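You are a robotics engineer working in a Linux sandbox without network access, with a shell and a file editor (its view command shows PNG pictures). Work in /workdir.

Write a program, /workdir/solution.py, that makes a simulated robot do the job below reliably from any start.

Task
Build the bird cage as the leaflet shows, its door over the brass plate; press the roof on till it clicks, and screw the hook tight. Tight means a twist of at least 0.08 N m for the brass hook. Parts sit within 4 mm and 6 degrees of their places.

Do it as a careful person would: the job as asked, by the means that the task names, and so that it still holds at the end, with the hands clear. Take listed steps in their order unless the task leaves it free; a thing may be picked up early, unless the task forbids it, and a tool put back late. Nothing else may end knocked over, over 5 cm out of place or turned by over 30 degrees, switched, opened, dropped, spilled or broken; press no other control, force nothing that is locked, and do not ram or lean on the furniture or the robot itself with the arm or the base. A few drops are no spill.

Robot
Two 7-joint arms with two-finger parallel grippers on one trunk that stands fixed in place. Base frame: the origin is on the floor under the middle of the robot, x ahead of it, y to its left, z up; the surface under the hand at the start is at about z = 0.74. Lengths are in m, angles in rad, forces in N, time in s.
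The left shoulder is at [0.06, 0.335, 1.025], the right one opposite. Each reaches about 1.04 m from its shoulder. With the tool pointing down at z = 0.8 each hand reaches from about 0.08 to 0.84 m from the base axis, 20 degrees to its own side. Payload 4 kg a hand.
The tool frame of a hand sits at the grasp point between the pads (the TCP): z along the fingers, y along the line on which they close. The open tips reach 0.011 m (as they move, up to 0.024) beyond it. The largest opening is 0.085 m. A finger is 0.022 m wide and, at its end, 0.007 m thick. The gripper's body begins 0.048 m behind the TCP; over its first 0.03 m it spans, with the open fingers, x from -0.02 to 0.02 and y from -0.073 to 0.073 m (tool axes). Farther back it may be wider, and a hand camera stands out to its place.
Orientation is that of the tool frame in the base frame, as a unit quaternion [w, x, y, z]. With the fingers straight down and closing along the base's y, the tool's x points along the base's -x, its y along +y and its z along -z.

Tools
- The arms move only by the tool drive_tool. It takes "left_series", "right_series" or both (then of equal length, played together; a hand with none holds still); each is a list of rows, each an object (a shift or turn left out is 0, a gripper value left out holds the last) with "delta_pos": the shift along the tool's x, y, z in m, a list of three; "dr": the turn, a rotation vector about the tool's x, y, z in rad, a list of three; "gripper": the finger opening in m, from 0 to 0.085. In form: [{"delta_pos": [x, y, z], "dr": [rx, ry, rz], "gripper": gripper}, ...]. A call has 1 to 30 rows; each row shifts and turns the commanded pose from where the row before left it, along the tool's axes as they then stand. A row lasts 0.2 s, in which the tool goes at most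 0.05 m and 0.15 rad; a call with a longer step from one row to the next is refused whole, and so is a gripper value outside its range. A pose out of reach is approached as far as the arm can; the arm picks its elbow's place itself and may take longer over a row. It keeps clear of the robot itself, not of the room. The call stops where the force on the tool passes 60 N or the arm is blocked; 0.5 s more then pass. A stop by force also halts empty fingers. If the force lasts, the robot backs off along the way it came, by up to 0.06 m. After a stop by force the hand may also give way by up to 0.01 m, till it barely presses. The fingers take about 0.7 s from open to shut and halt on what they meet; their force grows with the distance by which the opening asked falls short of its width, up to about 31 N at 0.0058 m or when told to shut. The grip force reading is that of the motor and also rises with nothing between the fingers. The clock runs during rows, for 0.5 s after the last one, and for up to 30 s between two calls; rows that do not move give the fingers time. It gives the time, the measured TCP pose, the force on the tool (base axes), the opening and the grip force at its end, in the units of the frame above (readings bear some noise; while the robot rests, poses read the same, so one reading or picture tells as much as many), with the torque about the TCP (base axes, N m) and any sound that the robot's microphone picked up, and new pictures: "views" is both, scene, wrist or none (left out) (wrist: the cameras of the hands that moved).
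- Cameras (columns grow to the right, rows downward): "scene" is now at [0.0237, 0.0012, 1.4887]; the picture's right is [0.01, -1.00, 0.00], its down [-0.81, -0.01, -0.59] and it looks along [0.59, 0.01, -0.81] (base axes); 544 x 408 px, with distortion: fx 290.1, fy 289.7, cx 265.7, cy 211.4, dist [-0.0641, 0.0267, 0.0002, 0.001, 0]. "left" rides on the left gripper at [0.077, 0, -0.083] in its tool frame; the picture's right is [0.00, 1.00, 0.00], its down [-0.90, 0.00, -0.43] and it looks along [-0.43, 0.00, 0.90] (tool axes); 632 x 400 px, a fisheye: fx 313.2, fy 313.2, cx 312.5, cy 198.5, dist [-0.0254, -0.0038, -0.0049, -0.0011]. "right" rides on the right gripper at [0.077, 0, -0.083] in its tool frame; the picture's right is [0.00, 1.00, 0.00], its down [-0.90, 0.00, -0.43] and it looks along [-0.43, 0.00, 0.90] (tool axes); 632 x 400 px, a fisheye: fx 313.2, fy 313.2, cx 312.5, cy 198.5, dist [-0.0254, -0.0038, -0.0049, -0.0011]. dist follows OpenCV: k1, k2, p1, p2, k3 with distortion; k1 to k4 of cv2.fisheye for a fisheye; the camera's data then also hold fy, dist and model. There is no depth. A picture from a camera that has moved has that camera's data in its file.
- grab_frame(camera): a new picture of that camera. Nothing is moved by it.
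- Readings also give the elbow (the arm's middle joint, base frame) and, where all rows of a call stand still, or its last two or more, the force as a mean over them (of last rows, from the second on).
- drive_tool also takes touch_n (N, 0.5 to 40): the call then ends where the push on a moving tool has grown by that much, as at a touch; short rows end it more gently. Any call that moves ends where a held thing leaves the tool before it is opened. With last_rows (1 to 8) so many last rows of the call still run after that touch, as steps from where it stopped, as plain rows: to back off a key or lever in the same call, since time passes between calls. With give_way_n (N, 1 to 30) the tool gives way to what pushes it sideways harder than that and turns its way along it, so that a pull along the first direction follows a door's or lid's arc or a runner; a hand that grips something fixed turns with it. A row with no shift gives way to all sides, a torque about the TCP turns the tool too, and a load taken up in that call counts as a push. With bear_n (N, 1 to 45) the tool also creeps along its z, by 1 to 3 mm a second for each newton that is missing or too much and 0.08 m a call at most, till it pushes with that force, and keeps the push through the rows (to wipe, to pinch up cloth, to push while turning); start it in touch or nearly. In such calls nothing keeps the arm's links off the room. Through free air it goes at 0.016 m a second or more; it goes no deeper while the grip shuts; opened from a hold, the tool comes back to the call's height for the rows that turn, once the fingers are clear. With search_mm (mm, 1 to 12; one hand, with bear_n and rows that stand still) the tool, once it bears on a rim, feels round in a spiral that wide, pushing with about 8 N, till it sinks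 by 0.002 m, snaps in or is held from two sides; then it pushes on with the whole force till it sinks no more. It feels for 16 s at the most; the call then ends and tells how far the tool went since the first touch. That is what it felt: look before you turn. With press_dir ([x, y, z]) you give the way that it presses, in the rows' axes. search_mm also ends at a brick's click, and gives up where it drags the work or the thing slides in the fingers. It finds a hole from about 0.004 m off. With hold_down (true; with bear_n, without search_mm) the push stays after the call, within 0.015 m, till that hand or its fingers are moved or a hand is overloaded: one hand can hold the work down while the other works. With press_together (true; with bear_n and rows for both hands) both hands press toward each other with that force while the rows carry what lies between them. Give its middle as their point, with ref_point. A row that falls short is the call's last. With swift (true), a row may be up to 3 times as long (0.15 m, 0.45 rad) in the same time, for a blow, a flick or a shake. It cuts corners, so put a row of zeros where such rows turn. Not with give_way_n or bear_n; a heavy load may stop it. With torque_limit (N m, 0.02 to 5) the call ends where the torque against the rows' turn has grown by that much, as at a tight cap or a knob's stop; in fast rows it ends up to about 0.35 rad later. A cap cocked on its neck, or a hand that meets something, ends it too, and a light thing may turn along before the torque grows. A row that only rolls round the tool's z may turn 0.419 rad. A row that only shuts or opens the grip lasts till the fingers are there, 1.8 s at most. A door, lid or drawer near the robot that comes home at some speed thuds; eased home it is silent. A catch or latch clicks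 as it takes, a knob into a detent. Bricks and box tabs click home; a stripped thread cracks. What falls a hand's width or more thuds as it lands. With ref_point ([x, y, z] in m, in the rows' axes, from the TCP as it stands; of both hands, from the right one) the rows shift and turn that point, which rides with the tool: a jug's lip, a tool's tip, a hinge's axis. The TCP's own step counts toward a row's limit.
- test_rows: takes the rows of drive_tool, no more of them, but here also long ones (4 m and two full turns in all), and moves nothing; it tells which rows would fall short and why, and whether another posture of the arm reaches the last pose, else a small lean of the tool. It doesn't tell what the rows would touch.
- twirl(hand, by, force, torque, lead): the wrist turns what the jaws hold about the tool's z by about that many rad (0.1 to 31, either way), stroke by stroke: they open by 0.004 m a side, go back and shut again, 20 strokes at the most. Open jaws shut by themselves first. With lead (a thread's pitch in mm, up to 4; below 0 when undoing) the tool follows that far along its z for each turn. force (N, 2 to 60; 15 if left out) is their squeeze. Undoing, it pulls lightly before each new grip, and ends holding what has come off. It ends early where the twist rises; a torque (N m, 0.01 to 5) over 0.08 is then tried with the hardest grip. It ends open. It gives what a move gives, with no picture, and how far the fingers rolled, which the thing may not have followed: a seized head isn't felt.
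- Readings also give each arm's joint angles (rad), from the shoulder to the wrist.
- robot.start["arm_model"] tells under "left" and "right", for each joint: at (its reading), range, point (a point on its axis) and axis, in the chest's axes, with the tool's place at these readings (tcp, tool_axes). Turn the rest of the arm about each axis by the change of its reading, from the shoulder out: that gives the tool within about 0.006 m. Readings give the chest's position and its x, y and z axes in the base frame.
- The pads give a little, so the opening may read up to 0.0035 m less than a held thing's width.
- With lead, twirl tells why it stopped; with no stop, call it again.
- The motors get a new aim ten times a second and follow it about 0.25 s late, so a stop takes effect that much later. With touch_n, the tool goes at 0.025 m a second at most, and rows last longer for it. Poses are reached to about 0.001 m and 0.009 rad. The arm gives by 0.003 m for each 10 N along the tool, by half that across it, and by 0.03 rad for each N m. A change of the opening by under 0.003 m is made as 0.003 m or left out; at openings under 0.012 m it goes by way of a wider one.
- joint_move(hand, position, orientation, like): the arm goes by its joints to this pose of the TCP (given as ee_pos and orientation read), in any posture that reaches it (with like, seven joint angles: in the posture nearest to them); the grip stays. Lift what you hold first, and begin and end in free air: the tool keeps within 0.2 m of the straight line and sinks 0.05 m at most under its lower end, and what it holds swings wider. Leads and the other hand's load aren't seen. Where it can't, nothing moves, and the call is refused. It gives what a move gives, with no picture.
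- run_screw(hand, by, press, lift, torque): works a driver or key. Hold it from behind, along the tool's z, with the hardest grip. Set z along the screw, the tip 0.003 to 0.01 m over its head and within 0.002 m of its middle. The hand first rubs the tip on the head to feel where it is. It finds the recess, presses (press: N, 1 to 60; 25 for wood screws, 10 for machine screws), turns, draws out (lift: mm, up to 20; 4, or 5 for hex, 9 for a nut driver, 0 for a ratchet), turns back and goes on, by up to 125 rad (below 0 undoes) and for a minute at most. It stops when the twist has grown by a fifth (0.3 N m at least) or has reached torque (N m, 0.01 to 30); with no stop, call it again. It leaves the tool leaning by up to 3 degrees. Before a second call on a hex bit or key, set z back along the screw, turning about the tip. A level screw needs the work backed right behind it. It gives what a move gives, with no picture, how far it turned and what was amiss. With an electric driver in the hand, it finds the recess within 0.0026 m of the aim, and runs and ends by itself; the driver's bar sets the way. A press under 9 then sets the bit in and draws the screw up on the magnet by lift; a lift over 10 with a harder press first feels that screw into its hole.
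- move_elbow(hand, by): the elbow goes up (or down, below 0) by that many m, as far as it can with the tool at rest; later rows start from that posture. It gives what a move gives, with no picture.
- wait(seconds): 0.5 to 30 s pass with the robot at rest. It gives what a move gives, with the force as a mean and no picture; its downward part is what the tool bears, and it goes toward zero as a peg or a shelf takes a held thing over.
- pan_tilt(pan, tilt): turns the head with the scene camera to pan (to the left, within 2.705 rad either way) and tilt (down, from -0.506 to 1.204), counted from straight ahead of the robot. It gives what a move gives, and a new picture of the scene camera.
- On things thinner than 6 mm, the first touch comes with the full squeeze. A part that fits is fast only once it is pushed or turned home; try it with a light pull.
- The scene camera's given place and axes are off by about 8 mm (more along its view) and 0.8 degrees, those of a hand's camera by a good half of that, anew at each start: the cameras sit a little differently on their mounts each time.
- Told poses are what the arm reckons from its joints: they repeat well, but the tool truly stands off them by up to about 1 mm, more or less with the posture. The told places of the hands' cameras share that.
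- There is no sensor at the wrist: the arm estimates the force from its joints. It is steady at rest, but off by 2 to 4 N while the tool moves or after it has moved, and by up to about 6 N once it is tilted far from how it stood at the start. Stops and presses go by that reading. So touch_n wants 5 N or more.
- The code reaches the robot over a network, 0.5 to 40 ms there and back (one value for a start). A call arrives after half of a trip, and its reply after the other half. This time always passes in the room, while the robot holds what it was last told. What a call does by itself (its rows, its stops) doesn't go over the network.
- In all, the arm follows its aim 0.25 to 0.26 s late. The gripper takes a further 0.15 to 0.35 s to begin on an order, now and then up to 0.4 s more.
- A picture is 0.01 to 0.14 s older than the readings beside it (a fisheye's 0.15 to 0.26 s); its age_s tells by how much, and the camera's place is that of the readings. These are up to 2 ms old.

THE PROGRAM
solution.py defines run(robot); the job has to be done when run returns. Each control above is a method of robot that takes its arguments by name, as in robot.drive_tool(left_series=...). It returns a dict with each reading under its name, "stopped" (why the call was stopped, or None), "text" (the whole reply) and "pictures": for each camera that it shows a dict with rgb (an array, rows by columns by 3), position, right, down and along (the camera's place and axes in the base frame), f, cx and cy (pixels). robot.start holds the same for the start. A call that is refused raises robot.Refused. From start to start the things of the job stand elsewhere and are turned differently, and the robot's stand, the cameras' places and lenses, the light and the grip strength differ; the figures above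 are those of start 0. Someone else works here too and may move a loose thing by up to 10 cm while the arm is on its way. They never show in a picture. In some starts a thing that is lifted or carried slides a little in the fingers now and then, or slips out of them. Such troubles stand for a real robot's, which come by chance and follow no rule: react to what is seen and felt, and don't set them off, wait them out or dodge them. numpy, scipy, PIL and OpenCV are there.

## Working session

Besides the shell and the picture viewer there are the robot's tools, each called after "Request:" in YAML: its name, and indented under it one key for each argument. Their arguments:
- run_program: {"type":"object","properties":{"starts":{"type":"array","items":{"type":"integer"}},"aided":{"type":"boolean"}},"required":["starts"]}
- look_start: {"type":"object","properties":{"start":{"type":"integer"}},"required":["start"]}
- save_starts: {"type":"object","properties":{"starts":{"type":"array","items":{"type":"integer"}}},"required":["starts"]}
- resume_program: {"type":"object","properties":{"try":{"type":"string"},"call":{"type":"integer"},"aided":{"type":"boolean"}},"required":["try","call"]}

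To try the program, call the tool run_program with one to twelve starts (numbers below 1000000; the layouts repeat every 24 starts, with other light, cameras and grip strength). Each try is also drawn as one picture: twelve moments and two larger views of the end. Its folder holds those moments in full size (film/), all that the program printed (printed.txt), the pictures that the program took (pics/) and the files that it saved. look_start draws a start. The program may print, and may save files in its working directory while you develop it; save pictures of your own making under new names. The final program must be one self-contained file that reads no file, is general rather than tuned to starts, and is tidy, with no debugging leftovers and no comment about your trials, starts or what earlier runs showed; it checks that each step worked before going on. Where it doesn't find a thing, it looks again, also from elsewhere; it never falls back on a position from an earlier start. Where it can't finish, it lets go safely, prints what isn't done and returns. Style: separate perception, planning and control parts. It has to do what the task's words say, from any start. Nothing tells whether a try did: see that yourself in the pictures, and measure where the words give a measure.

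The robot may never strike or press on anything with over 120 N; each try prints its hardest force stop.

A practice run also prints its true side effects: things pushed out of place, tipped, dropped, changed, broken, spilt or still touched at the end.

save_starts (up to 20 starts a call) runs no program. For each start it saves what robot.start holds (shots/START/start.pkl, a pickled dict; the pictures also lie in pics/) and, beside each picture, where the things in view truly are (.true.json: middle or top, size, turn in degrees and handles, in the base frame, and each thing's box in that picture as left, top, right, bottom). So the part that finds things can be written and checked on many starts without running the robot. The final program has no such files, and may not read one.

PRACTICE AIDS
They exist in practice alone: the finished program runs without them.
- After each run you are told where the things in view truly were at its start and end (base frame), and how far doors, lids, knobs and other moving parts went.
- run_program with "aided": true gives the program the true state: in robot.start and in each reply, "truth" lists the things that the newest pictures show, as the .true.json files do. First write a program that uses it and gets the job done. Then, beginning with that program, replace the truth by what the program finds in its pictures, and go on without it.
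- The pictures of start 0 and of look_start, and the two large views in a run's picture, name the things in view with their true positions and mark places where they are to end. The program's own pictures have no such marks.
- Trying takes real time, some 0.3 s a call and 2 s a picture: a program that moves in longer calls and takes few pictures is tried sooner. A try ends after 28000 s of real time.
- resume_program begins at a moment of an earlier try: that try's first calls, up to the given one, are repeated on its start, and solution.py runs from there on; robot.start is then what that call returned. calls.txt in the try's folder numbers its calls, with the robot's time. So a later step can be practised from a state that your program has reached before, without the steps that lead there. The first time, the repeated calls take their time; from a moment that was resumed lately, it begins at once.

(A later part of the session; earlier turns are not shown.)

```bash
cd /workdir && wc -l src/*.py && cat src/30_scene.py
```

```text
    98 src/00_head.py
   286 src/10_models.py
   328 src/20_vision.py
   170 src/25_search.py
   234 src/30_scene.py
   101 src/40_reach.py
   379 src/50_plans.py
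   185 src/60_arm.py
   194 src/70_crew.py
   278 src/75_handling.py
   153 src/80_job.py
  2406 total
# ======================================================================================
# Perception: the things on the table
# ======================================================================================

ROUGH = spread(7, 7, 0, 0, 0, 4)
FINE = spread(2, 2, 0, 0, 0, 1.2)
LOOSE = spread(1.5, 1.5, 1.5, 1.2, 1.2, 1.2)        # more play than this marks a way in which a part can slip
POOR_FIT, GOOD_FIT, SURE_FIT = 0.25, 0.4, 0.6      # shares of a thing's edges that are found
# Guesses at a part's slide in the fingers: how far down (mm), the widening of its play, the reach of the
# search (pixels) and the support needed.
SLIDES = [(0, 1, 14, POOR_FIT), (0, 2.5, 22, GOOD_FIT), (7, 2, 18, GOOD_FIT), (15, 2, 18, GOOD_FIT)]

# The yaws at which each shape is sought, counted from its last one.
YAWS = {FRAME: range(-44, 45, 4), PAN: range(-45, 45, 5), ROOF: range(-44, 45, 4), RACK: range(-180, 180, 4),
        PERCH_HOLDER: range(-90, 90, 5), DOOR_HOLDER: range(-180, 180, 6), CUP: [0]}


def arm_errors(pictures):
    return {picture: ARM_ERROR for picture in pictures}


def nearest(pictures, pose, count):
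    return sorted(pictures, key=lambda picture: np.linalg.norm((picture.view - pose)[:2, 3]))[:count]


class Scene:
    """All things of the job, as last seen."""

    def __init__(self):
        self.frame = Thing("cage frame", FRAME)
        self.pan = Thing("floor pan", PAN)
        self.rack = Thing("grille rack", RACK)
        self.front = Thing("front grille", FRONT_GRILLE)
        self.sides = [Thing(f"{which} side grille", SIDE_GRILLE) for which in ("first", "second")]
        self.back = Thing("back grille", BACK_GRILLE)
        self.cups = [Thing(f"{which} seed cup", CUP) for which in ("first", "second")]
        self.perch = Thing("perch", PERCH)
        self.perch_holder = Thing("perch holder", PERCH_HOLDER)
        self.door = Thing("sliding door", DOOR)
        self.door_holder = Thing("door holder", DOOR_HOLDER)
        self.roof = Thing("roof", ROOF)
        self.hook = Thing("hook", HOOK)
        self.table = Thing("table", TABLE, np.eye(4))
        self.grilles = [self.front, *self.sides, self.back]
        self.things = [self.frame, self.pan, self.roof, self.rack, *self.grilles, self.perch_holder, self.perch,
                       self.door_holder, self.door, self.hook, *self.cups]
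        # The holder that each part comes in, and its place there.
        self.homes = {self.perch: (self.perch_holder, shift(z=0.032)),
                      self.door: (self.door_holder, shift(-0.025, 0, SHELF)),
                      self.hook: (self.door_holder, shift(0.045, 0, SHELF) @ turn("z", 90)),
                      **{grille: (self.rack, shift(0, slot, SHELF)) for grille, slot in zip(self.grilles, SLOTS)}}
        for part, (_, place) in self.homes.items():
            part.pose = NOWHERE @ place
        self.fallen = {}        # the parts that may lie any way up, and the poses from which they fell
        # The parts that each holder has in it, and how far they may shift there.
        self.holders = {self.frame: [], self.rack: list(self.grilles), self.perch_holder: [self.perch],
                        self.door_holder: [self.door, self.hook]}
        self.slack = {self.frame: spread(1, 1, 0, 0, 0, 1), self.rack: spread(4, 0.6, 0, 1.2, 0, 0.3),
                      self.perch_holder: spread(4, 0.7, 0, 0, 0, 0.5), self.door_holder: spread(2, 1, 0, 1.5, 0, 2)}

    def company(self, thing):
        """The thing with its holder and all else that is in that holder, the holder first."""
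        for holder, parts in self.holders.items():
            if thing is holder or thing in parts:
                return [holder, *parts]
        return [thing]

    def take_out(self, part):
        """Notes that a part is on its own, at a known pose."""
        self.fallen.pop(part, None)
        for parts in self.holders.values():
            if part in parts:
                parts.remove(part)

    def put_in(self, part, holder):
        self.take_out(part)
        if holder is not part:
            self.holders[holder].append(part)

    def lose(self, part):
        """Notes that a part has to be searched for, any way up."""
        start = self.fallen.get(part, part.pose)
        self.take_out(part)
        self.fallen[part], part.pose = start, NOWHERE

    def scenery(self, without=()):
        return [thing for thing in self.things + [self.table] if thing not in without]

    def adjust(self, members, pictures, play, enough=GOOD_FIT):
        """Refits things that stand together. Returns whether they were seen there."""
        start = levelled(members[0].pose)
        group, options = Group(members, start), []
        # The perch's sides fit wherever it has slid along them, so it is tried all along.
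        for slide in np.arange(-8, 9) * 0.008 if members == [self.perch] else [0]:
            group.pose = start @ shift(x=slide)
            fit = Fit(pictures, [group], self.scenery(members), {group: play, **arm_errors(pictures)}).search().refine()
            options.append((fit.surplus(group) - abs(slide) / 0.008, fit.best_support(group), group.pose))
        _, support, group.pose = max(options, key=lambda option: option[0])
        if support > enough:
            group.commit()
        return support > enough

    def settle(self, holder, pictures):
        """Refits a holder's parts one by one, then the holder. Returns those of them that were seen."""
        plays = {**{part: self.slack[holder] for part in self.holders[holder]}, holder: FINE}
        return [thing for thing, play in plays.items() if self.adjust([thing], pictures, play)]

    def relocate(self, thing, pictures, play):
        """Refits a thing near where it was; one in a holder with that holder first. Returns whether it was seen."""
        members = self.company(thing)
        if len(members) == 1:
            return self.adjust(members, pictures, play)
        return self.adjust(members, pictures, play, POOR_FIT) and thing in self.settle(members[0], pictures)

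    def upright_places(self, thing, pictures, count):
        members = self.company(thing)
        yaws = np.add(YAWS[thing.shape], yaw_of(thing.pose))
        places = Chart(pictures, self.scenery(members)).places(Group(members, thing.pose).shape, yaws)
        return list(itertools.islice(places, count))

    def find(self, thing, pictures):
        """Searches the table for a thing, with all that it holds. Returns those of them that were found."""
        members = self.company(thing)
        group, scenery = Group(members, thing.pose), self.scenery(members)
        best, found = SURE_FIT if len(members) == 1 else GOOD_FIT, None
        for group.pose in [thing.pose] + self.upright_places(thing, pictures, 5):
            near = nearest(pictures, group.pose, 2)
            fit = Fit(near, [group], scenery, {group: ROUGH, **arm_errors(near)}).search().refine()
            if fit.support(group) > best and thing.shape.room_among(group.pose, scenery) > -4 * MM:
                best, found = fit.support(group), (group.pose, near)
        if found is None:
            return []
        group.pose, near = found
        group.commit()
        return members if len(members) == 1 or thing is self.frame else self.settle(thing, near)

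    def find_fallen(self, part, pictures):
        """Puts a part that may lie any way up at the pose that suits the pictures best. Returns whether that is sure."""
        shape, scenery = part.shape, self.scenery([part])

        def refit(pose, play, count):
            part.pose = pose
            group = Group([part], pose @ shift(*shape.middle))
            near = nearest(pictures, group.pose, count)
            fit = Fit(near, [group], scenery, {group: play, **arm_errors(near)}).search().refine()
            group.commit()
            sunk = min(shape.room_among(part.pose, scenery), 0)
            # A grille looks much alike from both sides, but it seldom spins round as it falls.
            spun = part in self.grilles and part.pose[:3, 0] @ self.fallen[part][:3, 0] < 0
            return fit.surplus(group) * math.exp(-(sunk / 0.008) ** 2 - 0.2 * spun), part.pose

        part.pose = NOWHERE
        poses = [pose for pose in Strays(shape, pictures, scenery).places() if shape is not PAN or tilt_of(pose) < 90]
        poses.append(self.fallen[part])
        if part in self.homes:
            poses.append(self.homes[part][0].pose @ self.homes[part][1])
        else:
            poses += self.upright_places(part, pictures, 3)
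        swing = min(1 + 5 * MM / np.linalg.norm(shape.middle - shape.low) / DEG, 12)
        for play, count in ((spread(4, 4, 4, swing, swing, swing), 4), (spread(2, 2, 2, 3, 3, 3), 8)):
            merits, poses = zip(*sorted((refit(pose, play, count) for pose in poses), key=lambda pair: -pair[0])[:8])
        afloat = shape.bounds(poses[0])[0][2] - TABLE_Z
        part.pose = raised(poses[0], -afloat if afloat < 4 * MM else 0)
        if shape is PERCH:
            part.pose = part.pose @ turn("x", math.atan2(-part.pose[2, 1], part.pose[2, 2]) / DEG)
        in_rack = inverse(self.rack.pose) @ part.pose
        if part in self.grilles and tilt_of(in_rack) < 6 and (abs(in_rack[:3, 3] - (0, 0, SHELF)) < (0.03, 0.1, 0.005)).all():
            self.put_in(part, self.rack)
        return merits[0] > 3.5

    def take_stock(self, pictures):
        """Finds everything anew. Returns the things that are not seen."""
        seen = []
        for thing in self.things:
            if thing is self.company(thing)[0] and thing.shape in YAWS and thing not in self.fallen:
                seen += self.find(thing, pictures)
        return [thing for thing in self.things if thing not in seen]

    def face_plate(self, pictures):
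        """Turns the frame's pose so that its brass plate lies where the most brass is seen."""
        def brass(pose, picture):
            pixels, inside = picture.project(apply(pose, PLATE))
            return np.mean(inside * likeness(picture.tones(picture.sample(pixels[None]))[0], COLOURS[MATERIAL["brass"]]))

        self.frame.pose = max((self.frame.pose @ turn("z", yaw) for yaw in QUARTERS),
                              key=lambda pose: sum(brass(pose, picture) ** 2 for picture in pictures))

    @staticmethod
    def calibrate_on_pads(pictures):
        """Fits the hand cameras' mounting errors to the finger pads."""
        for camera in {picture.camera: None for picture in pictures}:
            own = [picture for picture in pictures if picture.camera is camera]
            camera.pose = np.eye(4)
            Fit(own, [], [], {camera: MOUNT_ERROR}, fingers=True).search(40).search(24).search(10).refine()

    def calibrate_on_frame(self, pictures):
        """Fits the mounting errors to the pads and the frame at once. Returns whether all pictures agree."""
        Fit(pictures, [self.frame], self.scenery(), {self.frame: ROUGH}).search().refine()
        free = {self.frame: ROUGH, **{picture.camera: MOUNT_ERROR for picture in pictures}, **arm_errors(pictures)}
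        fit = Fit(pictures, [self.frame], self.scenery(), free, fingers=True).refine((3, 2, 1.5)).refine()
        return all(fit.support(self.frame, picture) > GOOD_FIT for picture in pictures)

    def refit_cage(self, pictures, hands):
        """Refits the frame, which may slide, and moves its parts along. Returns whether it was seen."""
        cage = Group(self.company(self.frame), self.frame.pose)
        free = {self.frame: FINE, **arm_errors(pictures)}
        seen = Fit(pictures, [self.frame], self.scenery() + hands, free).search().refine().best_support(self.frame)
        if seen > POOR_FIT:
            cage.pose = self.frame.pose
        cage.commit()
        return seen > POOR_FIT

    def sight(self, part, pivot, play, pictures, hands, receivers=None):
        """Fits a part that may have moved about pivot. Returns whether it was seen.

        With receivers (the parts that it goes into, with their play) it is fitted against the cage.
        """
        held = Group([part], pivot)
        cage = {} if receivers is None else {self.frame: 0 * FINE, **receivers}
        best, found = -1, None
        for sag, widening, reach, enough in SLIDES:
            held.pose = raised(pivot, -sag * MM)
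            free = {held: play * np.where(play > LOOSE, widening, 1), **arm_errors(pictures), **cage}
            fit = Fit(pictures, [held, *cage], self.scenery([part]) + hands, free).search(reach).refine()
            if fit.best_support(held) > enough and fit.support(held) > best + 0.07:
                best, found = fit.support(held), held.pose
            if best > 0.7:
                break
        if found is not None:
            held.pose = found
            held.commit()
        return found is not None
```

```bash
cd /workdir && cat /tmp/pert.py; echo ------; cat /tmp/prof.py; echo ------; cat dev/replay.py; echo -----; cat dev/build.py
```

```text
def SIGHT(s,step,part,tool,Ps,hand,against,memo):
    if not memo: memo[1]=1; part.pose=part.pose@shift(x=float(os.environ['OFF'])*MM)
    return s.sight(part,tool,step.slip,Ps,hand,step.receivers if against else None)
------
def SIGHT(s,step,part,tool,Ps,hand,against,memo):
    ok=s.sight(part,tool,step.slip,Ps,hand,step.receivers if against else None)
    start=part.pose; d=load(path(Ps[0].name)); tr=np.array([t['centre'] for t in d['truth'] if t['name']=='wooden perch'][0]); out=[]
    for slide in np.arange(-6,7)*0.003:
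        part.pose=start@shift(x=slide)
        f=Fit(Ps,[part],s.scenery()+hand,{part:spread(1.5,0,0,0,0,0)}).refine()
        out.append((f.surplus(part)*len(Ps),apply(inverse(part.pose),tr)[0]/MM))
    m=max(out); print('      PROF',Ps[0].name,'err %5.1f best %5.1f'%(apply(inverse(start),tr)[0]/MM,m[1]),' '.join('%4.1f'%(m[0]-o[0]) for o in out))
    part.pose=start
    return ok
------
"""replay.py RUN STARTS PART-REGEX: replays the in-hand sightings"""
from lib import *
import re
def sightings(run):
    """lists of (part, against, [picture names]) for each Handling.run"""
    out=[];cur=None;pics=[]
    for l in open(rundir(run)+'/log.txt'):
        m=re.match(r'== (\w+) ([a-z ]+?) (left|right) cost',l)
        if m: cur=dict(part=m[2],side=m[3],seq=[],call=None); out.append(cur); pics=[]
        m=re.match(r'\s+#(\d+) (p\d+) (\w+) (\w+) ',l)
        if m and cur:
            cur['call']=cur['call'] or int(m[1])
            if m[4] in('carry_over','insert'): pics.append(m[2])
            if m[4]=='check': cur.setdefault('check',[]).append(m[2])
        if cur and l.strip().startswith('HOLD'): cur['seq'].append((pics,l.strip())); pics=[]
        if cur and l.strip().startswith(('LOWERED','CHECK')): cur['seq'].append((None,l.strip()))
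    return [c for c in out if c['seq']]
def replay(run,c,verbose=True):
    s,cams=state_scene(run,c['call']); by={t.name:t for t in s.things}; part=by[c['part']]; s.take_out(part)
    step=[x for x in leaflet(s) if x.part is part][0]; hold=None; res=[]; memo={}
    for names,line in c['seq']:
        if names is None:
            if verbose: print('      ',line)
            continue
        Ps=[pic(f'{run}/{n}',cams) for n in names]; d=load(path(Ps[0].name))
        for t in s.things: t.pose=d['things'][t.name]
        tool=toolpose(Ps[0].name,c['side'])
        if hold is None: hold=hold0=inverse(tool)@part.pose; anchors={t:inverse(s.frame.pose)@t.pose for t in step.receivers}
        part.pose=tool@hold; hand=[Thing('hand',hand_shape(round(d['state'][c['side']+'_gripper_width'],3)),tool)]
        against=len(Ps)>1; n0=len(FITS)
        if against: s.refit_cage(Ps,hand)
        for t,p in anchors.items(): t.pose=s.frame.pose@p
        ok=SIGHT(s,step,part,tool,Ps,hand,against,memo)
        hold=inverse(tool)@part.pose; sup=[f for f in FITS[n0:] if isinstance(f.targets[0],Group)]
        foot=apply(inverse(hold0)@hold,(0,0,part.shape.low[2]))-(0,0,part.shape.low[2])
        six=mmdeg(inverse(hold0)@hold); res.append(np.r_[foot/MM,six[3:]])
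        if verbose: print('  ',names[0],ok,'foot',(foot/MM).round(1),'rot',six[3:].round(1),' '.join('/'.join('%.2f'%f.support(f.targets[0],P) for P in Ps) for f in sup))
        del FITS[:]
    return np.array(res)
def SIGHT(s,step,part,tool,Ps,hand,against,memo):
    return s.sight(part,tool,step.slip,Ps,hand,step.receivers if against else None)
if __name__=='__main__':
    if len(sys.argv)>4: exec(open(sys.argv[4]).read())
    for st in sys.argv[2].split(','):
        run=f'{sys.argv[1]}s{st}'
        for c in sightings(run):
            if re.search(sys.argv[3],c['part']): print(run,c['part'],c['side']); replay(run,c)
-----
"""build.py [final | experiment.py ...]"""
import glob,sys
s=''.join(open(f).read() for f in sorted(glob.glob('/workdir/src/*.py'))).rstrip()+'\n'
if sys.argv[1:]!=['final']:
    s+=open('/workdir/dev/debug.py').read()
    for f in sys.argv[1:]: s+='\n'+open(f).read()
compile(s,'solution.py','exec'); open('/workdir/solution.py','w').write(s); print(len(s.splitlines()),'lines')
```

```bash
cd /workdir && cat src/00_head.py src/75_handling.py
```

```text
"""Builds the bird cage in the leaflet's order with two arms.

The file has four parts:
  models      the measured shapes of the kit's parts, the hand and the room
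  perception  finds parts in the pictures and fits their poses to the edges seen
  planning    arm postures, grips and the place to which the grille rack is drawn
  control     arm moves, and the assembly steps with their checks

Poses are 4 x 4 matrices in the base frame, in metres. Shapes are written in millimetres.
"""
import contextlib
import itertools
import math
import re
from collections import namedtuple
from functools import cached_property, lru_cache

import cv2
import numpy as np
from numpy.linalg import inv as inverse
from scipy.ndimage import gaussian_filter, gaussian_filter1d, maximum_filter
from scipy.spatial.transform import Rotation

MM = 0.001
DEG = math.pi / 180
TABLE_Z = 0.74
UP = np.array([0.0, 0.0, 1.0])


def shift(x=0.0, y=0.0, z=0.0):
    pose = np.eye(4)
    pose[:3, 3] = x, y, z
    return pose


def turn(axis, degrees):
    i, j = {"x": (1, 2), "y": (2, 0), "z": (0, 1)}[axis]
    pose = np.eye(4)
    pose[i, i] = pose[j, j] = math.cos(degrees * DEG)
    pose[j, i] = math.sin(degrees * DEG)
    pose[i, j] = -pose[j, i]
    return pose


def twist(six):
    """The pose of a shift and a rotation vector."""
    pose = shift(*six[:3])
    pose[:3, :3] = Rotation.from_rotvec(six[3:]).as_matrix()
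    return pose


def untwist(pose):
    return np.r_[pose[:3, 3], Rotation.from_matrix(pose[:3, :3]).as_rotvec()]


def apply(pose, points):
    return np.asarray(points) @ pose[:3, :3].T + pose[:3, 3]


def unit(vectors):
    return vectors / (np.linalg.norm(vectors, axis=-1, keepdims=True) + 1e-12)


def raised(pose, height):
    return shift(z=height) @ pose


def yaw_of(pose):
    return math.atan2(pose[1, 0], pose[0, 0]) / DEG


def tilt_of(pose):
    return math.acos(np.clip(pose[2, 2], -1, 1)) / DEG


def upright(x, y, z, yaw):
    return shift(x, y, z) @ turn("z", yaw)


def levelled(pose):
    return upright(*pose[:3, 3], yaw_of(pose))


def trued(pose):
    """The pose levelled, unless it is far from upright."""
    return levelled(pose) if tilt_of(pose) < 6 else pose


def gap(a, b):
    """Distance (m) and angle (degrees) between two poses."""
    six = untwist(inverse(a) @ b)
    return np.linalg.norm(six[:3]), np.linalg.norm(six[3:]) / DEG


def blend(a, b, share):
    return a @ twist(untwist(inverse(a) @ b) * share)


# ======================================================================================
# Control: one part's way into the cage
# ======================================================================================

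FLAT_SLIP = spread(3, 0.8, 3, 0.8, 2.5, 0.8)
ROUND_SLIP = spread(3, 0.8, 3, 1.2, 3, 1.2)

# seat: gives the part's goal; entry: how far above it the part first meets what receives it;
# receivers: the parts that it goes into, with their play; slip: its play in the fingers (tool axes);
# view: from where the other hand watches;
# standoff: how far beside its seat, along the seat's y, it comes down to its entry.
Step = namedtuple("Step", "part grips seat entry receivers slip view standoff", defaults=[0.0])


def in_place(pose, place):
    distance, degrees = gap(pose, place)
    return distance < 4 * MM and degrees < 6


class Handling:
    """Takes one part to its seat with one hand, while the other one watches."""
    FASTENS = False
    SEATED = 4 * MM     # a part that stops higher than this over its seat has not gone in
    OFFSETS = [upright(x * MM, y * MM, 0, yaw) for x, y, yaw in (
        (0, 0, 0), (0, 0, 0), (0, 0.6, 0), (0, -0.6, 0), (1.2, 0, 0), (-1.2, 0, 0),
        (0, 1.2, 0), (0, -1.2, 0), (0, 0, 0.4), (0, 0, -0.4), (0, 1.8, 0), (0, -1.8, 0))]

    def __init__(self, crew, step):
        self.crew, self.scene, self.step, self.part = crew, crew.scene, step, step.part
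        near = crew.arm_for(step.part)
        far = crew.other(near)
        wide, narrow = (Route(step.part, step.seat(), step.grips._replace(opening=opening), self.scene.things)
                        for opening in (step.grips.opening, step.grips.release))
        for self.route, self.arm, giver in ((wide, near, None), (wide, far, None), (narrow, near, None),
                                            (wide, far, near), (wide, near, far)):
            self.plan = self.route.relayed(giver.side, self.arm.side) if giver else self.route.direct(self.arm.side)
            if self.plan:
                break
        else:
            raise Trouble(f"there is no way to take the {step.part.name} to its place")
        self.helper = crew.other(self.arm)
        self.lookout = []   # the helper's arc of views
        self.height = self.route.height
        self.anchors = {thing: inverse(self.scene.frame.pose) @ thing.pose for thing in step.receivers}

    def goal(self, above=0.0, beside=0.0):
        return raised(self.step.seat() @ shift(y=beside) @ self.plan.goal_turn, above)

    @property
    def over_goal(self):
        return at_height(self.goal(beside=self.step.standoff), self.height)

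    @property
    def above_seat(self):
        return self.part.pose[2, 3] - self.goal()[2, 3]

    def run(self):
        scene, part, plan = self.scene, self.part, self.plan
        if plan.relay:
            lifter, grips, grip, joints = self.helper, RELAY_GRIPS[part.shape], plan.relay.grip, plan.relay.joints
        else:
            lifter, grips, grip, joints = self.arm, self.route.grips, plan.start_turn @ plan.grip, plan.joints
        self.crew.grasp(lifter, part, grips, grip, joints)
        holder, origin = scene.company(part)[0], part.pose
        trail = way_out(lifter.side, part.shape, origin, grip, self.height)
        scene.take_out(part)
        try:
            if plan.relay:
                lifter.carry(part)
                self.lift(lifter, trail)
                self.take_over()
            else:
                self.take_hold()
                self.lift(lifter, trail)
            self.carry_over()
            self.insert()
        except Trouble:
            if self.put_back(lifter, trail, grips):
                scene.put_in(part, holder)
                part.pose = origin
            else:
                scene.lose(part)
            raise
        scene.put_in(part, scene.frame)
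        self.finish()

    def take_hold(self):
        """Notes that the working hand holds the part. A part that looks the same when turned counts as turned."""
        self.part.pose = self.part.pose @ self.plan.start_turn
        self.arm.carry(self.part)

    def lift(self, arm, trail):
        low, free, high = trail
        if arm.follow(line_path(low, free, 0.01) + line_path(free, high, 0.025)):
            raise Trouble(f"the {self.part.name} could not be lifted")

    def take_over(self):
        """The other hand lifts the part and holds it out, and the working hand takes it."""
        arm, giver, part, plan, grips = self.arm, self.helper, self.part, self.plan, self.step.grips
        grip = plan.start_turn @ plan.grip
        giver.move(plan.relay.meeting @ plan.relay.grip, 0.03, 6)
        arm.travel(part.pose @ grip @ shift(z=-STAND_BY), plan.joints)
        arm.grip(grips.opening)
        for back in (0.08, BACK_OFF):
            arm.move(part.pose @ grip @ shift(z=-back), 0.02)
            if not self.scene.sight(part, giver.pose, ROUND_SLIP, [giver.look(), arm.look()], [giver.hand, arm.hand]):
                raise Trouble(f"the {part.name} is not seen in the hand")
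            giver.carry(part)
        self.crew.close_on(arm, part, grips, grip)
        self.take_hold()
        self.crew.let_go(giver, RELAY_GRIPS[part.shape].opening, 2 * BACK_OFF)
        self.crew.park(giver)
        arm.move(lay_by(arm.side, self.over_goal @ plan.grip), 0.03, 6)

    def watch(self, hover, passing=()):
        """Brings the other hand's camera up to the seat, clear of the working arm and its load at these poses."""
        stops = [*passing, hover]
        elbows = posture(self.arm.side, stops).elbow
        if elbows is None:
            elbows = [self.arm.reading("elbow")] * len(stops)
        bodies = [body(self.arm.side, pose, elbow) for pose, elbow in zip(stops, elbows)]
        loads = [Thing("load", self.part.shape, pose @ self.arm.hold) for pose in stops if self.arm.load]
        target = self.goal(self.step.entry + 0.02)[:3, 3]
        self.lookout = self.crew.take_view(self.helper, target, self.step.view, loads, bodies)

    def carry_over(self):
        arm, grip = self.arm, self.plan.grip
        self.sight(against_cage=False)
        way = line_path(arm.aim, self.over_goal @ grip, 0.03, 6, self.plan.long_way)
        self.watch(self.goal(self.step.entry) @ grip, way[len(way) // 2::3] + [way[-1], self.goal() @ grip])
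        if arm.bring(self.over_goal, 0.03, 6, self.plan.long_way):
            raise Trouble(f"the {self.part.name} could not be carried to the cage")
        self.align(lambda: self.over_goal, 3 * MM)
        planned, actual = (self.route.end_cost(arm.side, way, self.plan.goal_turn) for way in (grip, inverse(arm.hold)))
        if actual > planned + 6:
            raise Trouble(f"the {self.part.name} has shifted too far in the fingers")
        if arm.sink(self.goal(self.step.entry + 0.016)[2, 3], 0.005, 9):
            raise Trouble(f"the {self.part.name} met something on its way down")

    def sight(self, against_cage=True):
        """Finds how the part sits in the fingers and, over the cage, how it stands to that."""
        pictures, hands = [self.arm.look()] + self.helper.look_along(self.lookout), [self.arm.hand]
        if against_cage and not self.scene.refit_cage(pictures, hands):
            raise Trouble("the cage is not where it was")
        for thing, place in self.anchors.items():
            thing.pose = self.scene.frame.pose @ place
        if not self.scene.sight(self.part, self.arm.pose, self.step.slip, pictures, hands,
                                self.step.receivers if against_cage else None):
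            raise Trouble(f"the {self.part.name} is not seen in the hand")
        self.arm.carry(self.part)

    def align(self, place, tolerance):
        """Looks and moves the part to place(), till none of its corners has had far to go."""
        corners = np.array([self.part.shape.low, self.part.shape.high])
        for _ in range(3):
            self.sight()
            misses = np.linalg.norm(apply(self.part.pose, corners) - apply(place(), corners), axis=1)
            self.arm.bring(place(), 0.003, 1.0, touch_n=9)
            if misses.max() < tolerance:
                return

    def insert(self):
        hover = self.step.entry + 0.005
        for offset in self.OFFSETS:
            self.align(lambda: self.goal(hover) @ offset, 3 * MM)
            if self.lower(self.goal()[2, 3], self.step.entry):
                return
            self.arm.move(raised(self.arm.aim, max(hover - self.above_seat, 3 * MM)), 0.005)
        raise Trouble(f"the {self.part.name} does not go in")

    def enter(self, z):
        """Lowers the part gently into its opening. Returns whether it went in without a touch."""
        return not self.arm.sink(z, 0.0015, 6)

    def lower(self, floor, entry):
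        """Lowers the part through an opening that is entry above floor. Returns whether it came down."""
        if self.enter(floor + max(entry - 0.008, -0.002)):
            if self.part.pose[2, 3] < floor + 0.01 or not self.arm.sink(floor + 0.005, 0.005, 10):
                self.arm.sink(floor - 0.003, 0.0015, 6)
        return self.part.pose[2, 3] < floor + self.SEATED

    def put_back(self, arm, trail, grips):
        """Takes the part back along the trail on which it was lifted. Returns whether it was let go there."""
        low, free, high = (pose @ inverse((self.plan.relay or self.plan).grip) for pose in trail)
        with contextlib.suppress(Trouble):
            if arm.load:
                if np.linalg.norm((arm.pose - trail[0])[:2, 3]) > 0.01:
                    arm.move(raised(arm.aim, max(high[2, 3] - self.part.pose[2, 3], 0)), 0.01)
                    arm.bring(high, 0.03, 6, self.plan.long_way and gap(self.part.pose, high)[1] > 60)
                for aside in (0, 0.8, -0.8, 1.6, -1.6, 2.4, -2.4, 0):
                    arm.bring(free @ shift(y=aside * MM), 0.025)
                    arm.sink(low[2, 3] - UNSEAT, 0.0015, 6)
                    if self.part.pose[2, 3] < low[2, 3] + 5 * MM:
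                        break
                self.crew.let_go(arm, grips.release)
                return True
        return False

    def finish(self):
        self.crew.let_go(self.arm, self.step.grips.release)
        self.check(self.goal)

    def check(self, place):
        """Looks whether the part, which has been let go, stands at place()."""
        scene, part = self.scene, self.part
        pictures, hands = [self.arm.look()] + self.helper.look_along(self.lookout[:1]), [self.arm.hand]

        def is_there():
            seen = scene.sight(part, part.pose, spread(2, 2, 2, 1.5, 1.5, 1.5), pictures, hands, {})
            return seen and in_place(part.pose, place())

        if is_there() or (scene.refit_cage(pictures, hands) and is_there()):
            return
        if self.FASTENS:
            raise Setback(f"the {part.name} is not seen in its place")
        scene.lose(part)
        raise Trouble(f"the {part.name} is not seen in its place")


class PegHandling(Handling):
    """Also feels for the opening when a round part lands on its rim."""
    PRESS = 4

    def enter(self, z):
        if not super().enter(z) and self.above_seat > 1.2 * MM:
            self.arm.feel(self.PRESS, 3)
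        return True


class RoofHandling(Handling):
    """Also presses the roof on till it clicks."""
    FASTENS = True
    SEATED = 6 * MM
    HARDEST_PRESS = 48

    def finish(self):
        arm, clicks = self.arm, self.crew.rig.clicks
        touch, idle = arm.aim, arm.push
        for _ in range(16):
            stopped = arm.move(raised(arm.aim, -1.5 * MM))
            if stopped or self.crew.rig.clicks > clicks or arm.push - idle > self.HARDEST_PRESS:
                break
        arm.move(at_height(arm.aim, min(touch[2, 3], arm.pose[2, 3])), 0.003)
        if self.crew.rig.clicks == clicks:
            self.crew.let_go(arm, self.step.grips.release)
            self.scene.take_out(self.part)
            raise Trouble("the roof did not click")
        super().finish()


class HookHandling(PegHandling):
    """Also screws the hook down from the top of the thread, which is its seat."""
    FASTENS = True
    SEATED = 2.7 * MM
    PRESS = 8
    TORQUE = 0.18

    def finish(self):
        arm = self.arm
        arm.grip(self.step.grips.opening)
        arm.move(levelled(self.part.pose) @ self.plan.grip, 0.002, 1.0)
        self.crew.park(self.helper)
        for _ in range(10):
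            turned, stopped = arm.twirl(15, self.TORQUE, THREAD_PITCH / MM)
            tight, empty = stopped and turned < 1, arm.opening < self.step.grips.width
            if tight or empty:
                break
        self.crew.let_go(arm, Arm.WIDE)
        if empty:
            self.scene.lose(self.part)
            raise Trouble("the hook came off its stud")
        self.watch(arm.aim)
        self.part.shape, self.part.pose = COLLAR, self.goal(-THREAD)
        self.check(lambda: self.goal(-THREAD))
        if not tight:
            raise Setback("the hook did not come tight")
```

```bash
cd /workdir && cat src/60_arm.py src/70_crew.py
```

```text
# ======================================================================================
# Control: the arms
# ======================================================================================

class Trouble(Exception):
    """Something did not go as planned."""


class Setback(Trouble):
    """A trouble that another try would not mend."""


class Rig:
    """The robot, its newest readings and a count of the clicks heard."""

    def __init__(self, robot):
        self.robot = robot
        self.readings = dict(robot.start)
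        self.clicks = 0

    def call(self, control, tries=1, **arguments):
        """More than one try helps where the robot has to search for a way."""
        try:
            reply = getattr(self.robot, control)(**arguments)
        except self.robot.Refused as refusal:
            if tries > 1:
                return self.call(control, tries - 1, **arguments)
            raise Trouble(f"the robot refused {control}: {refusal}") from refusal
        self.readings.update(reply)
        self.clicks += bool(re.search(r"heard:.*(snap|click)", reply["text"]))
        return reply


class Arm:
    """One arm and its load, whose pose it keeps up to date."""
    WIDE = 0.085

    def __init__(self, rig, side):
        self.rig, self.side = rig, side
        self.camera = Camera(side)
        self.aim = self.pose        # the pose last commanded
        self.lag = np.eye(4)        # from the pose reached to the pose commanded, on average
        self.way_back = None        # the pose through which it leaves a tight spot
        self.load = None
        self.hold = None            # the load's pose in the tool frame
        self.load_width = None

    def reading(self, name):
        return np.array(self.rig.readings[f"{self.side}_{name}"])

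    @property
    def pose(self):
        pose = shift(*self.reading("ee_pos"))
        pose[:3, :3] = Rotation.from_quat(np.roll(self.reading("orientation"), -1)).as_matrix()
        return pose

    @property
    def opening(self):
        return float(self.reading("gripper_width"))

    @property
    def push(self):
        """The force with which the tool bears down."""
        return self.reading("contact_force")[2]

    @property
    def hand(self):
        return Thing("hand", hand_shape(round(self.opening, 3)), self.pose)

    @property
    def body(self):
        return body(self.side, self.pose, self.reading("elbow"))

    def carry(self, load):
        """Notes that the fingers hold this thing, as it is now thought to stand."""
        self.load, self.hold, self.load_width = load, inverse(self.pose) @ load.pose, self.opening

    def command(self, control, **arguments):
        reply = self.rig.call(control, **arguments)
        if "out of reach" in reply["text"]:
            reply["stopped"] = reply["stopped"] or "out of reach"
        if reply["stopped"]:
            self.aim = self.pose
        if self.load:
            self.load.pose = self.pose @ self.hold
            if "left the tool" in reply["text"] or self.opening < self.load_width / 2:
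                self.note_slip()
        return reply

    def note_slip(self):
        """The fingers may have closed on the load again, at worst on its very top. Then it still counts as held."""
        load, self.load = self.load, None
        self.command("wait", seconds=0.5)
        if self.opening > 1.5 * MM:
            tips = apply(self.pose, (0, 0, fingertip(self.opening)))
            load.pose = raised(load.pose, tips[2] - load.shape.bounds(load.pose)[1][2])
            self.carry(load)
        raise Trouble(f"the {load.name} slipped {'in' if self.load else 'out of'} the fingers")

    def play(self, rows, **options):
        return self.command("drive_tool", **{f"{self.side}_series": rows}, **options)["stopped"]

    def follow(self, path, opening=None, **options):
        """Drives through the poses, one to a row. Returns why it stopped, or None."""
        for first in range(0, len(path), 30):
            rows = []
            for pose in path[first:first + 30]:
                step = untwist(inverse(self.aim) @ pose)
                step = np.r_[step[:3].round(4), step[3:].round(3)]      # as finely as the robot takes them
                self.aim = self.aim @ twist(step)
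                rows.append({"delta_pos": step[:3].tolist(), "dr": step[3:].tolist()})
            if opening is not None:
                rows[0]["gripper"] = float(opening)
            stopped = self.play(rows, **options)
            if stopped:
                return stopped
        return None

    def move(self, goal, step=0.04, angle=7.0, **options):
        return self.follow(line_path(self.aim, goal, step, angle), **options)

    def bring(self, place, step, angle=7.0, long_way=False, **options):
        """Moves the load to this place. Returns why it stopped, or None.

        Each move misses its aim a little by chance, so only the average miss is made up for.
        The arm ignores changes of under a millimetre, so the way ends in a short stroke from above.
        """
        self.lag = blend(self.lag, inverse(self.pose) @ self.aim, 0.2)
        goal = place @ inverse(self.hold) @ self.lag
        way = line_path(self.aim, raised(goal, 3 * MM), step, angle, long_way)
        return self.follow(way + line_path(way[-1], goal, 0.0016), **options)

    def sink(self, z, step, force):
        """Lowers the load to this height. Returns whether it touched something first."""
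        top = self.aim
        touched = bool(self.move(raised(top, z - self.load.pose[2, 3]), step, touch_n=force))
        if touched:
            self.aim = at_height(top, self.pose[2, 3])
        return touched

    def feel(self, force, width):
        """Bears down and feels round for the load to sink in, then eases off."""
        down = (-UP @ self.aim[:3, :3]).tolist()
        self.play([{}] * 5, bear_n=force, search_mm=width, press_dir=down)
        self.play([{}] * 4, bear_n=1, press_dir=down)
        self.aim = self.pose

    def travel(self, goal, joints=None):
        """Goes by the joints, so that it arrives in a chosen posture."""
        joints = posture(self.side, goal).joints if joints is None else joints
        if joints is None:
            raise Trouble(f"the {self.side} arm cannot reach its next pose")
        quaternion = np.roll(Rotation.from_matrix(goal[:3, :3]).as_quat(), 1)
        stopped = self.command("joint_move", tries=3, hand=self.side, position=goal[:3, 3].tolist(),
                               orientation=quaternion.tolist(), like=joints.tolist())["stopped"]
        self.aim, self.lag = self.pose if stopped else goal, np.eye(4)
        if gap(self.pose, goal)[0] > 10 * MM:
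            raise Trouble(f"the {self.side} arm was stopped on its way: {stopped}")

    def grip(self, opening):
        self.load = None
        self.play([{"gripper": float(opening)}])
        return self.opening

    def twirl(self, by, torque, lead):
        """Screws on what is between the jaws. Returns how far it turned, and whether the torque was reached."""
        reply = self.command("twirl", hand=self.side, by=by, force=15, torque=torque, lead=lead)
        self.aim = self.pose
        return abs(float(reply["fingers rolled"])), "rose to the torque" in (reply["stopped"] or "")

    def look(self):
        self.command("wait", seconds=0.5)
        reply = self.rig.call("grab_frame", camera=self.side)
        return Picture(reply["pictures"][self.side], self.camera, self.opening)

    def look_along(self, arc):
        """Takes a picture at each end of an arc of poses, and comes back to its first one."""
        pictures = [self.look() for _ in arc[:1]]
        if len(arc) > 1:
            self.follow(path_through(arc))
            pictures.append(self.look())
            self.follow(path_through(arc[::-1]))
        return pictures


# ======================================================================================
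# Control: both arms at the table
# ======================================================================================

# Rounds of places (x, y on the hand's own side, camera's elevation and distance) from which the table is searched.
OVERVIEWS = [[(0.52, 0.28, 85, 0.40), (0.70, 0.25, 78, 0.44)],
             [(0.52, 0.13, 85, 0.42), (0.58, 0.38, 88, 0.42)],
             [(0.46, 0.22, 90, 0.38), (0.64, 0.16, 75, 0.42)]]
# Azimuth, elevation and roll of the views of the frame on which the left camera is calibrated.
FRAME_VIEWS = [(-10, 55, 180), (-75, 55, 135), (-35, 65, 0)]
# How a hand looks at the place where something fell.
SEARCH_VIEWS = [View(0, 85, 0.33), View(-60, 55, 0.3), View(0, 45, 0.3), View(60, 55, 0.3)]


class Crew:
    """The two arms and what they have seen."""

    def __init__(self, robot):
        self.rig = Rig(robot)
        self.arms = {side: Arm(self.rig, side) for side in SIGN}
        self.scene = Scene()

    def other(self, arm):
        return self.arms["left" if arm.side == "right" else "right"]

    def arm_for(self, thing):
        return self.arms["left" if thing.pose[1, 3] > self.scene.frame.pose[1, 3] else "right"]

    def clear_hands(self):
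        """Lifts both hands and brings in one that stands over or beyond the railing."""
        for arm in self.arms.values():
            if abs(arm.aim[1, 3]) > 0.45:
                arm.move(at_height(shift(x=0.25 - arm.aim[0, 3]) @ arm.aim, 1.2))
                if arm.aim[2, 3] < 1.17 or arm.move(shift(y=0.36 * SIGN[arm.side] - arm.aim[1, 3]) @ arm.aim):
                    raise Trouble(f"the {arm.side} hand cannot pass over the railing")
            elif arm.aim[2, 3] < 1.08:
                arm.move(at_height(arm.aim, 1.08))

    def rise(self, arm):
        """Takes an empty hand out of a tight spot and above all that stands on the table."""
        if arm.way_back is not None:
            arm.move(arm.way_back, 0.015)
            arm.way_back = None
        top = max(thing.shape.bounds(thing.pose)[1][2] for thing in self.scene.scenery())
        height = np.clip(top + 0.09, TRAVEL_Z, TRAVEL_Z + 0.09)
        if arm.aim[2, 3] < TRAVEL_Z - 5 * MM:
            arm.move(lofted(arm.side, arm.aim))
        if arm.aim[2, 3] < height - 0.02:
            arm.move(drawn_in(arm.side, at_height(arm.aim, height)))

    def park(self, *arms):
        for arm in arms or sorted(self.arms.values(), key=lambda arm: arm.way_back is None):
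            rest = shift(0.33, 0.38 * SIGN[arm.side], 1.14) @ turn("x", 180)
            if gap(arm.aim, rest)[0] > 0.01:
                self.rise(arm)
                arm.travel(rest)

    def take_view(self, arm, target, wish, loads=(), bodies=()):
        """Brings a hand's camera to look at target, clear of the loads and bodies that the other arm will have.

        Returns the arc that it can look from; it may be empty.
        """
        self.rise(arm)
        views = plan_views(arm.side, target, wish, [*self.scene.things, *loads], [self.other(arm).body, *bodies])
        for way, arc, joints in itertools.islice(views, 8):
            try:
                arm.travel(way[0], joints)
            except Trouble:
                continue
            arm.way_back = way[1]
            arm.follow(path_through(way + arc[:1]), opening=Arm.WIDE)
            return arc
        return []

    def tour(self, views):
        """Takes pictures with each hand in turn; views gives the poses for a side's sign."""
        pictures = []
        self.park()
        for arm in self.arms.values():
            arm.grip(Arm.WIDE)
            for view in views(SIGN[arm.side]):
                arm.travel(lofted(arm.side, view))
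                pictures.append(arm.look())
            self.park(arm)
        return pictures

    def overviews(self):
        """Yields pictures of the table, each time with more of them."""
        pictures = []
        for spots in OVERVIEWS:
            pictures += self.tour(lambda sign: [viewpoint((x, sign * y, TABLE_Z + 0.02), 0, elevation, distance)
                                                for x, y, elevation, distance in spots])
            yield pictures

    def survey(self):
        """Finds the frame, calibrates the hand cameras on it and finds all else."""
        scene = self.scene
        for pictures in self.overviews():
            scene.calibrate_on_pads(pictures)
            if not scene.find(scene.frame, pictures):
                continue
            middle = scene.frame.pose[:3, 3] + (0, 0, 0.08)
            views = self.tour(lambda sign: [viewpoint(middle, sign * azimuth, elevation, 0.36, sign * roll)
                                            for azimuth, elevation, roll in FRAME_VIEWS])
            scene.face_plate(pictures + views)
            if not scene.calibrate_on_frame(views):
                raise Trouble("the cameras could not be calibrated on the frame")
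            if scene.take_stock(pictures):
                self.look_around()
            return
        raise Trouble("the cage frame is not found")

    def look_around(self):
        """Finds everything anew, looking from more places till all is seen."""
        for pictures in self.overviews():
            missing = self.scene.take_stock(pictures)
            if not missing:
                return
        raise Trouble("not found: " + ", ".join(thing.name for thing in missing))

    def find_again(self, thing):
        """Finds everything anew after some trouble with a thing, which may have been moved or have fallen."""
        scene = self.scene
        for attempt, pictures in enumerate(self.overviews()):
            if thing in scene.fallen:
                scene.lose(thing)
            missing = scene.take_stock(pictures)
            if scene.frame in missing:
                continue
            if thing not in missing:
                return
            if attempt and thing not in scene.holders:
                scene.lose(thing)
            if thing in scene.fallen and self.find_fallen(thing, pictures):
                return
        raise Setback(f"the {thing.name} is not found")

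    def find_fallen(self, part, overviews):
        """Looks closely at where a part fell, and then at where it seems to lie. Returns whether it was found."""
        spot = np.r_[self.scene.fallen[part][:2, 3], TABLE_Z + 0.04]
        for _ in range(2):
            sure = self.scene.find_fallen(part, overviews + self.look_about(spot))
            looked_at, spot = spot, apply(part.pose, part.shape.middle)
            if np.linalg.norm(spot - looked_at) < 0.12:
                break
        return sure

    def look_about(self, spot):
        """Pictures of a spot from all sides that the hands can reach."""
        pictures = []
        self.park()
        for arm in self.arms.values():
            for wish in SEARCH_VIEWS:
                if spot[1] * SIGN[arm.side] > -0.27 and self.take_view(arm, spot, wish):
                    pictures.append(arm.look())
            self.park(arm)
        return pictures

    def locate(self, arm, thing, play):
        if not self.scene.relocate(thing, [arm.look()], play):
            raise Trouble(f"the {thing.name} is not where it was")

    def grasp(self, arm, part, grips, grip, joints):
        """Closes the fingers on a part, looking at it twice on the way."""
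        def tool():
            return trued(part.pose) @ grip

        self.park(self.other(arm))
        self.rise(arm)
        arm.travel(lofted(arm.side, tool()), joints)
        arm.grip(grips.opening)
        self.locate(arm, part, ROUGH)
        arm.move(raised(tool() @ shift(z=-BACK_OFF), 0.01))
        self.locate(arm, part, FINE)
        part.pose = trued(part.pose)
        self.close_on(arm, part, grips, grip)

    @staticmethod
    def close_on(arm, part, grips, grip):
        tool = part.pose @ grip
        arm.way_back = tool @ shift(z=-BACK_OFF)
        if arm.move(arm.way_back) or (arm.move(tool, 0.005, touch_n=9) and gap(arm.pose, tool)[0] > 3 * MM):
            raise Trouble(f"the hand met something on its way to the {part.name}")
        if abs(arm.grip(0) - grips.width) > min(2.5 * MM, grips.width / 2):
            arm.grip(grips.opening)
            raise Trouble(f"the fingers did not close on the {part.name}")
        arm.way_back = None

    @staticmethod
    def let_go(arm, opening, back=BACK_OFF):
        arm.grip(opening)
        arm.move(arm.aim @ shift(z=-back), 0.01)
```

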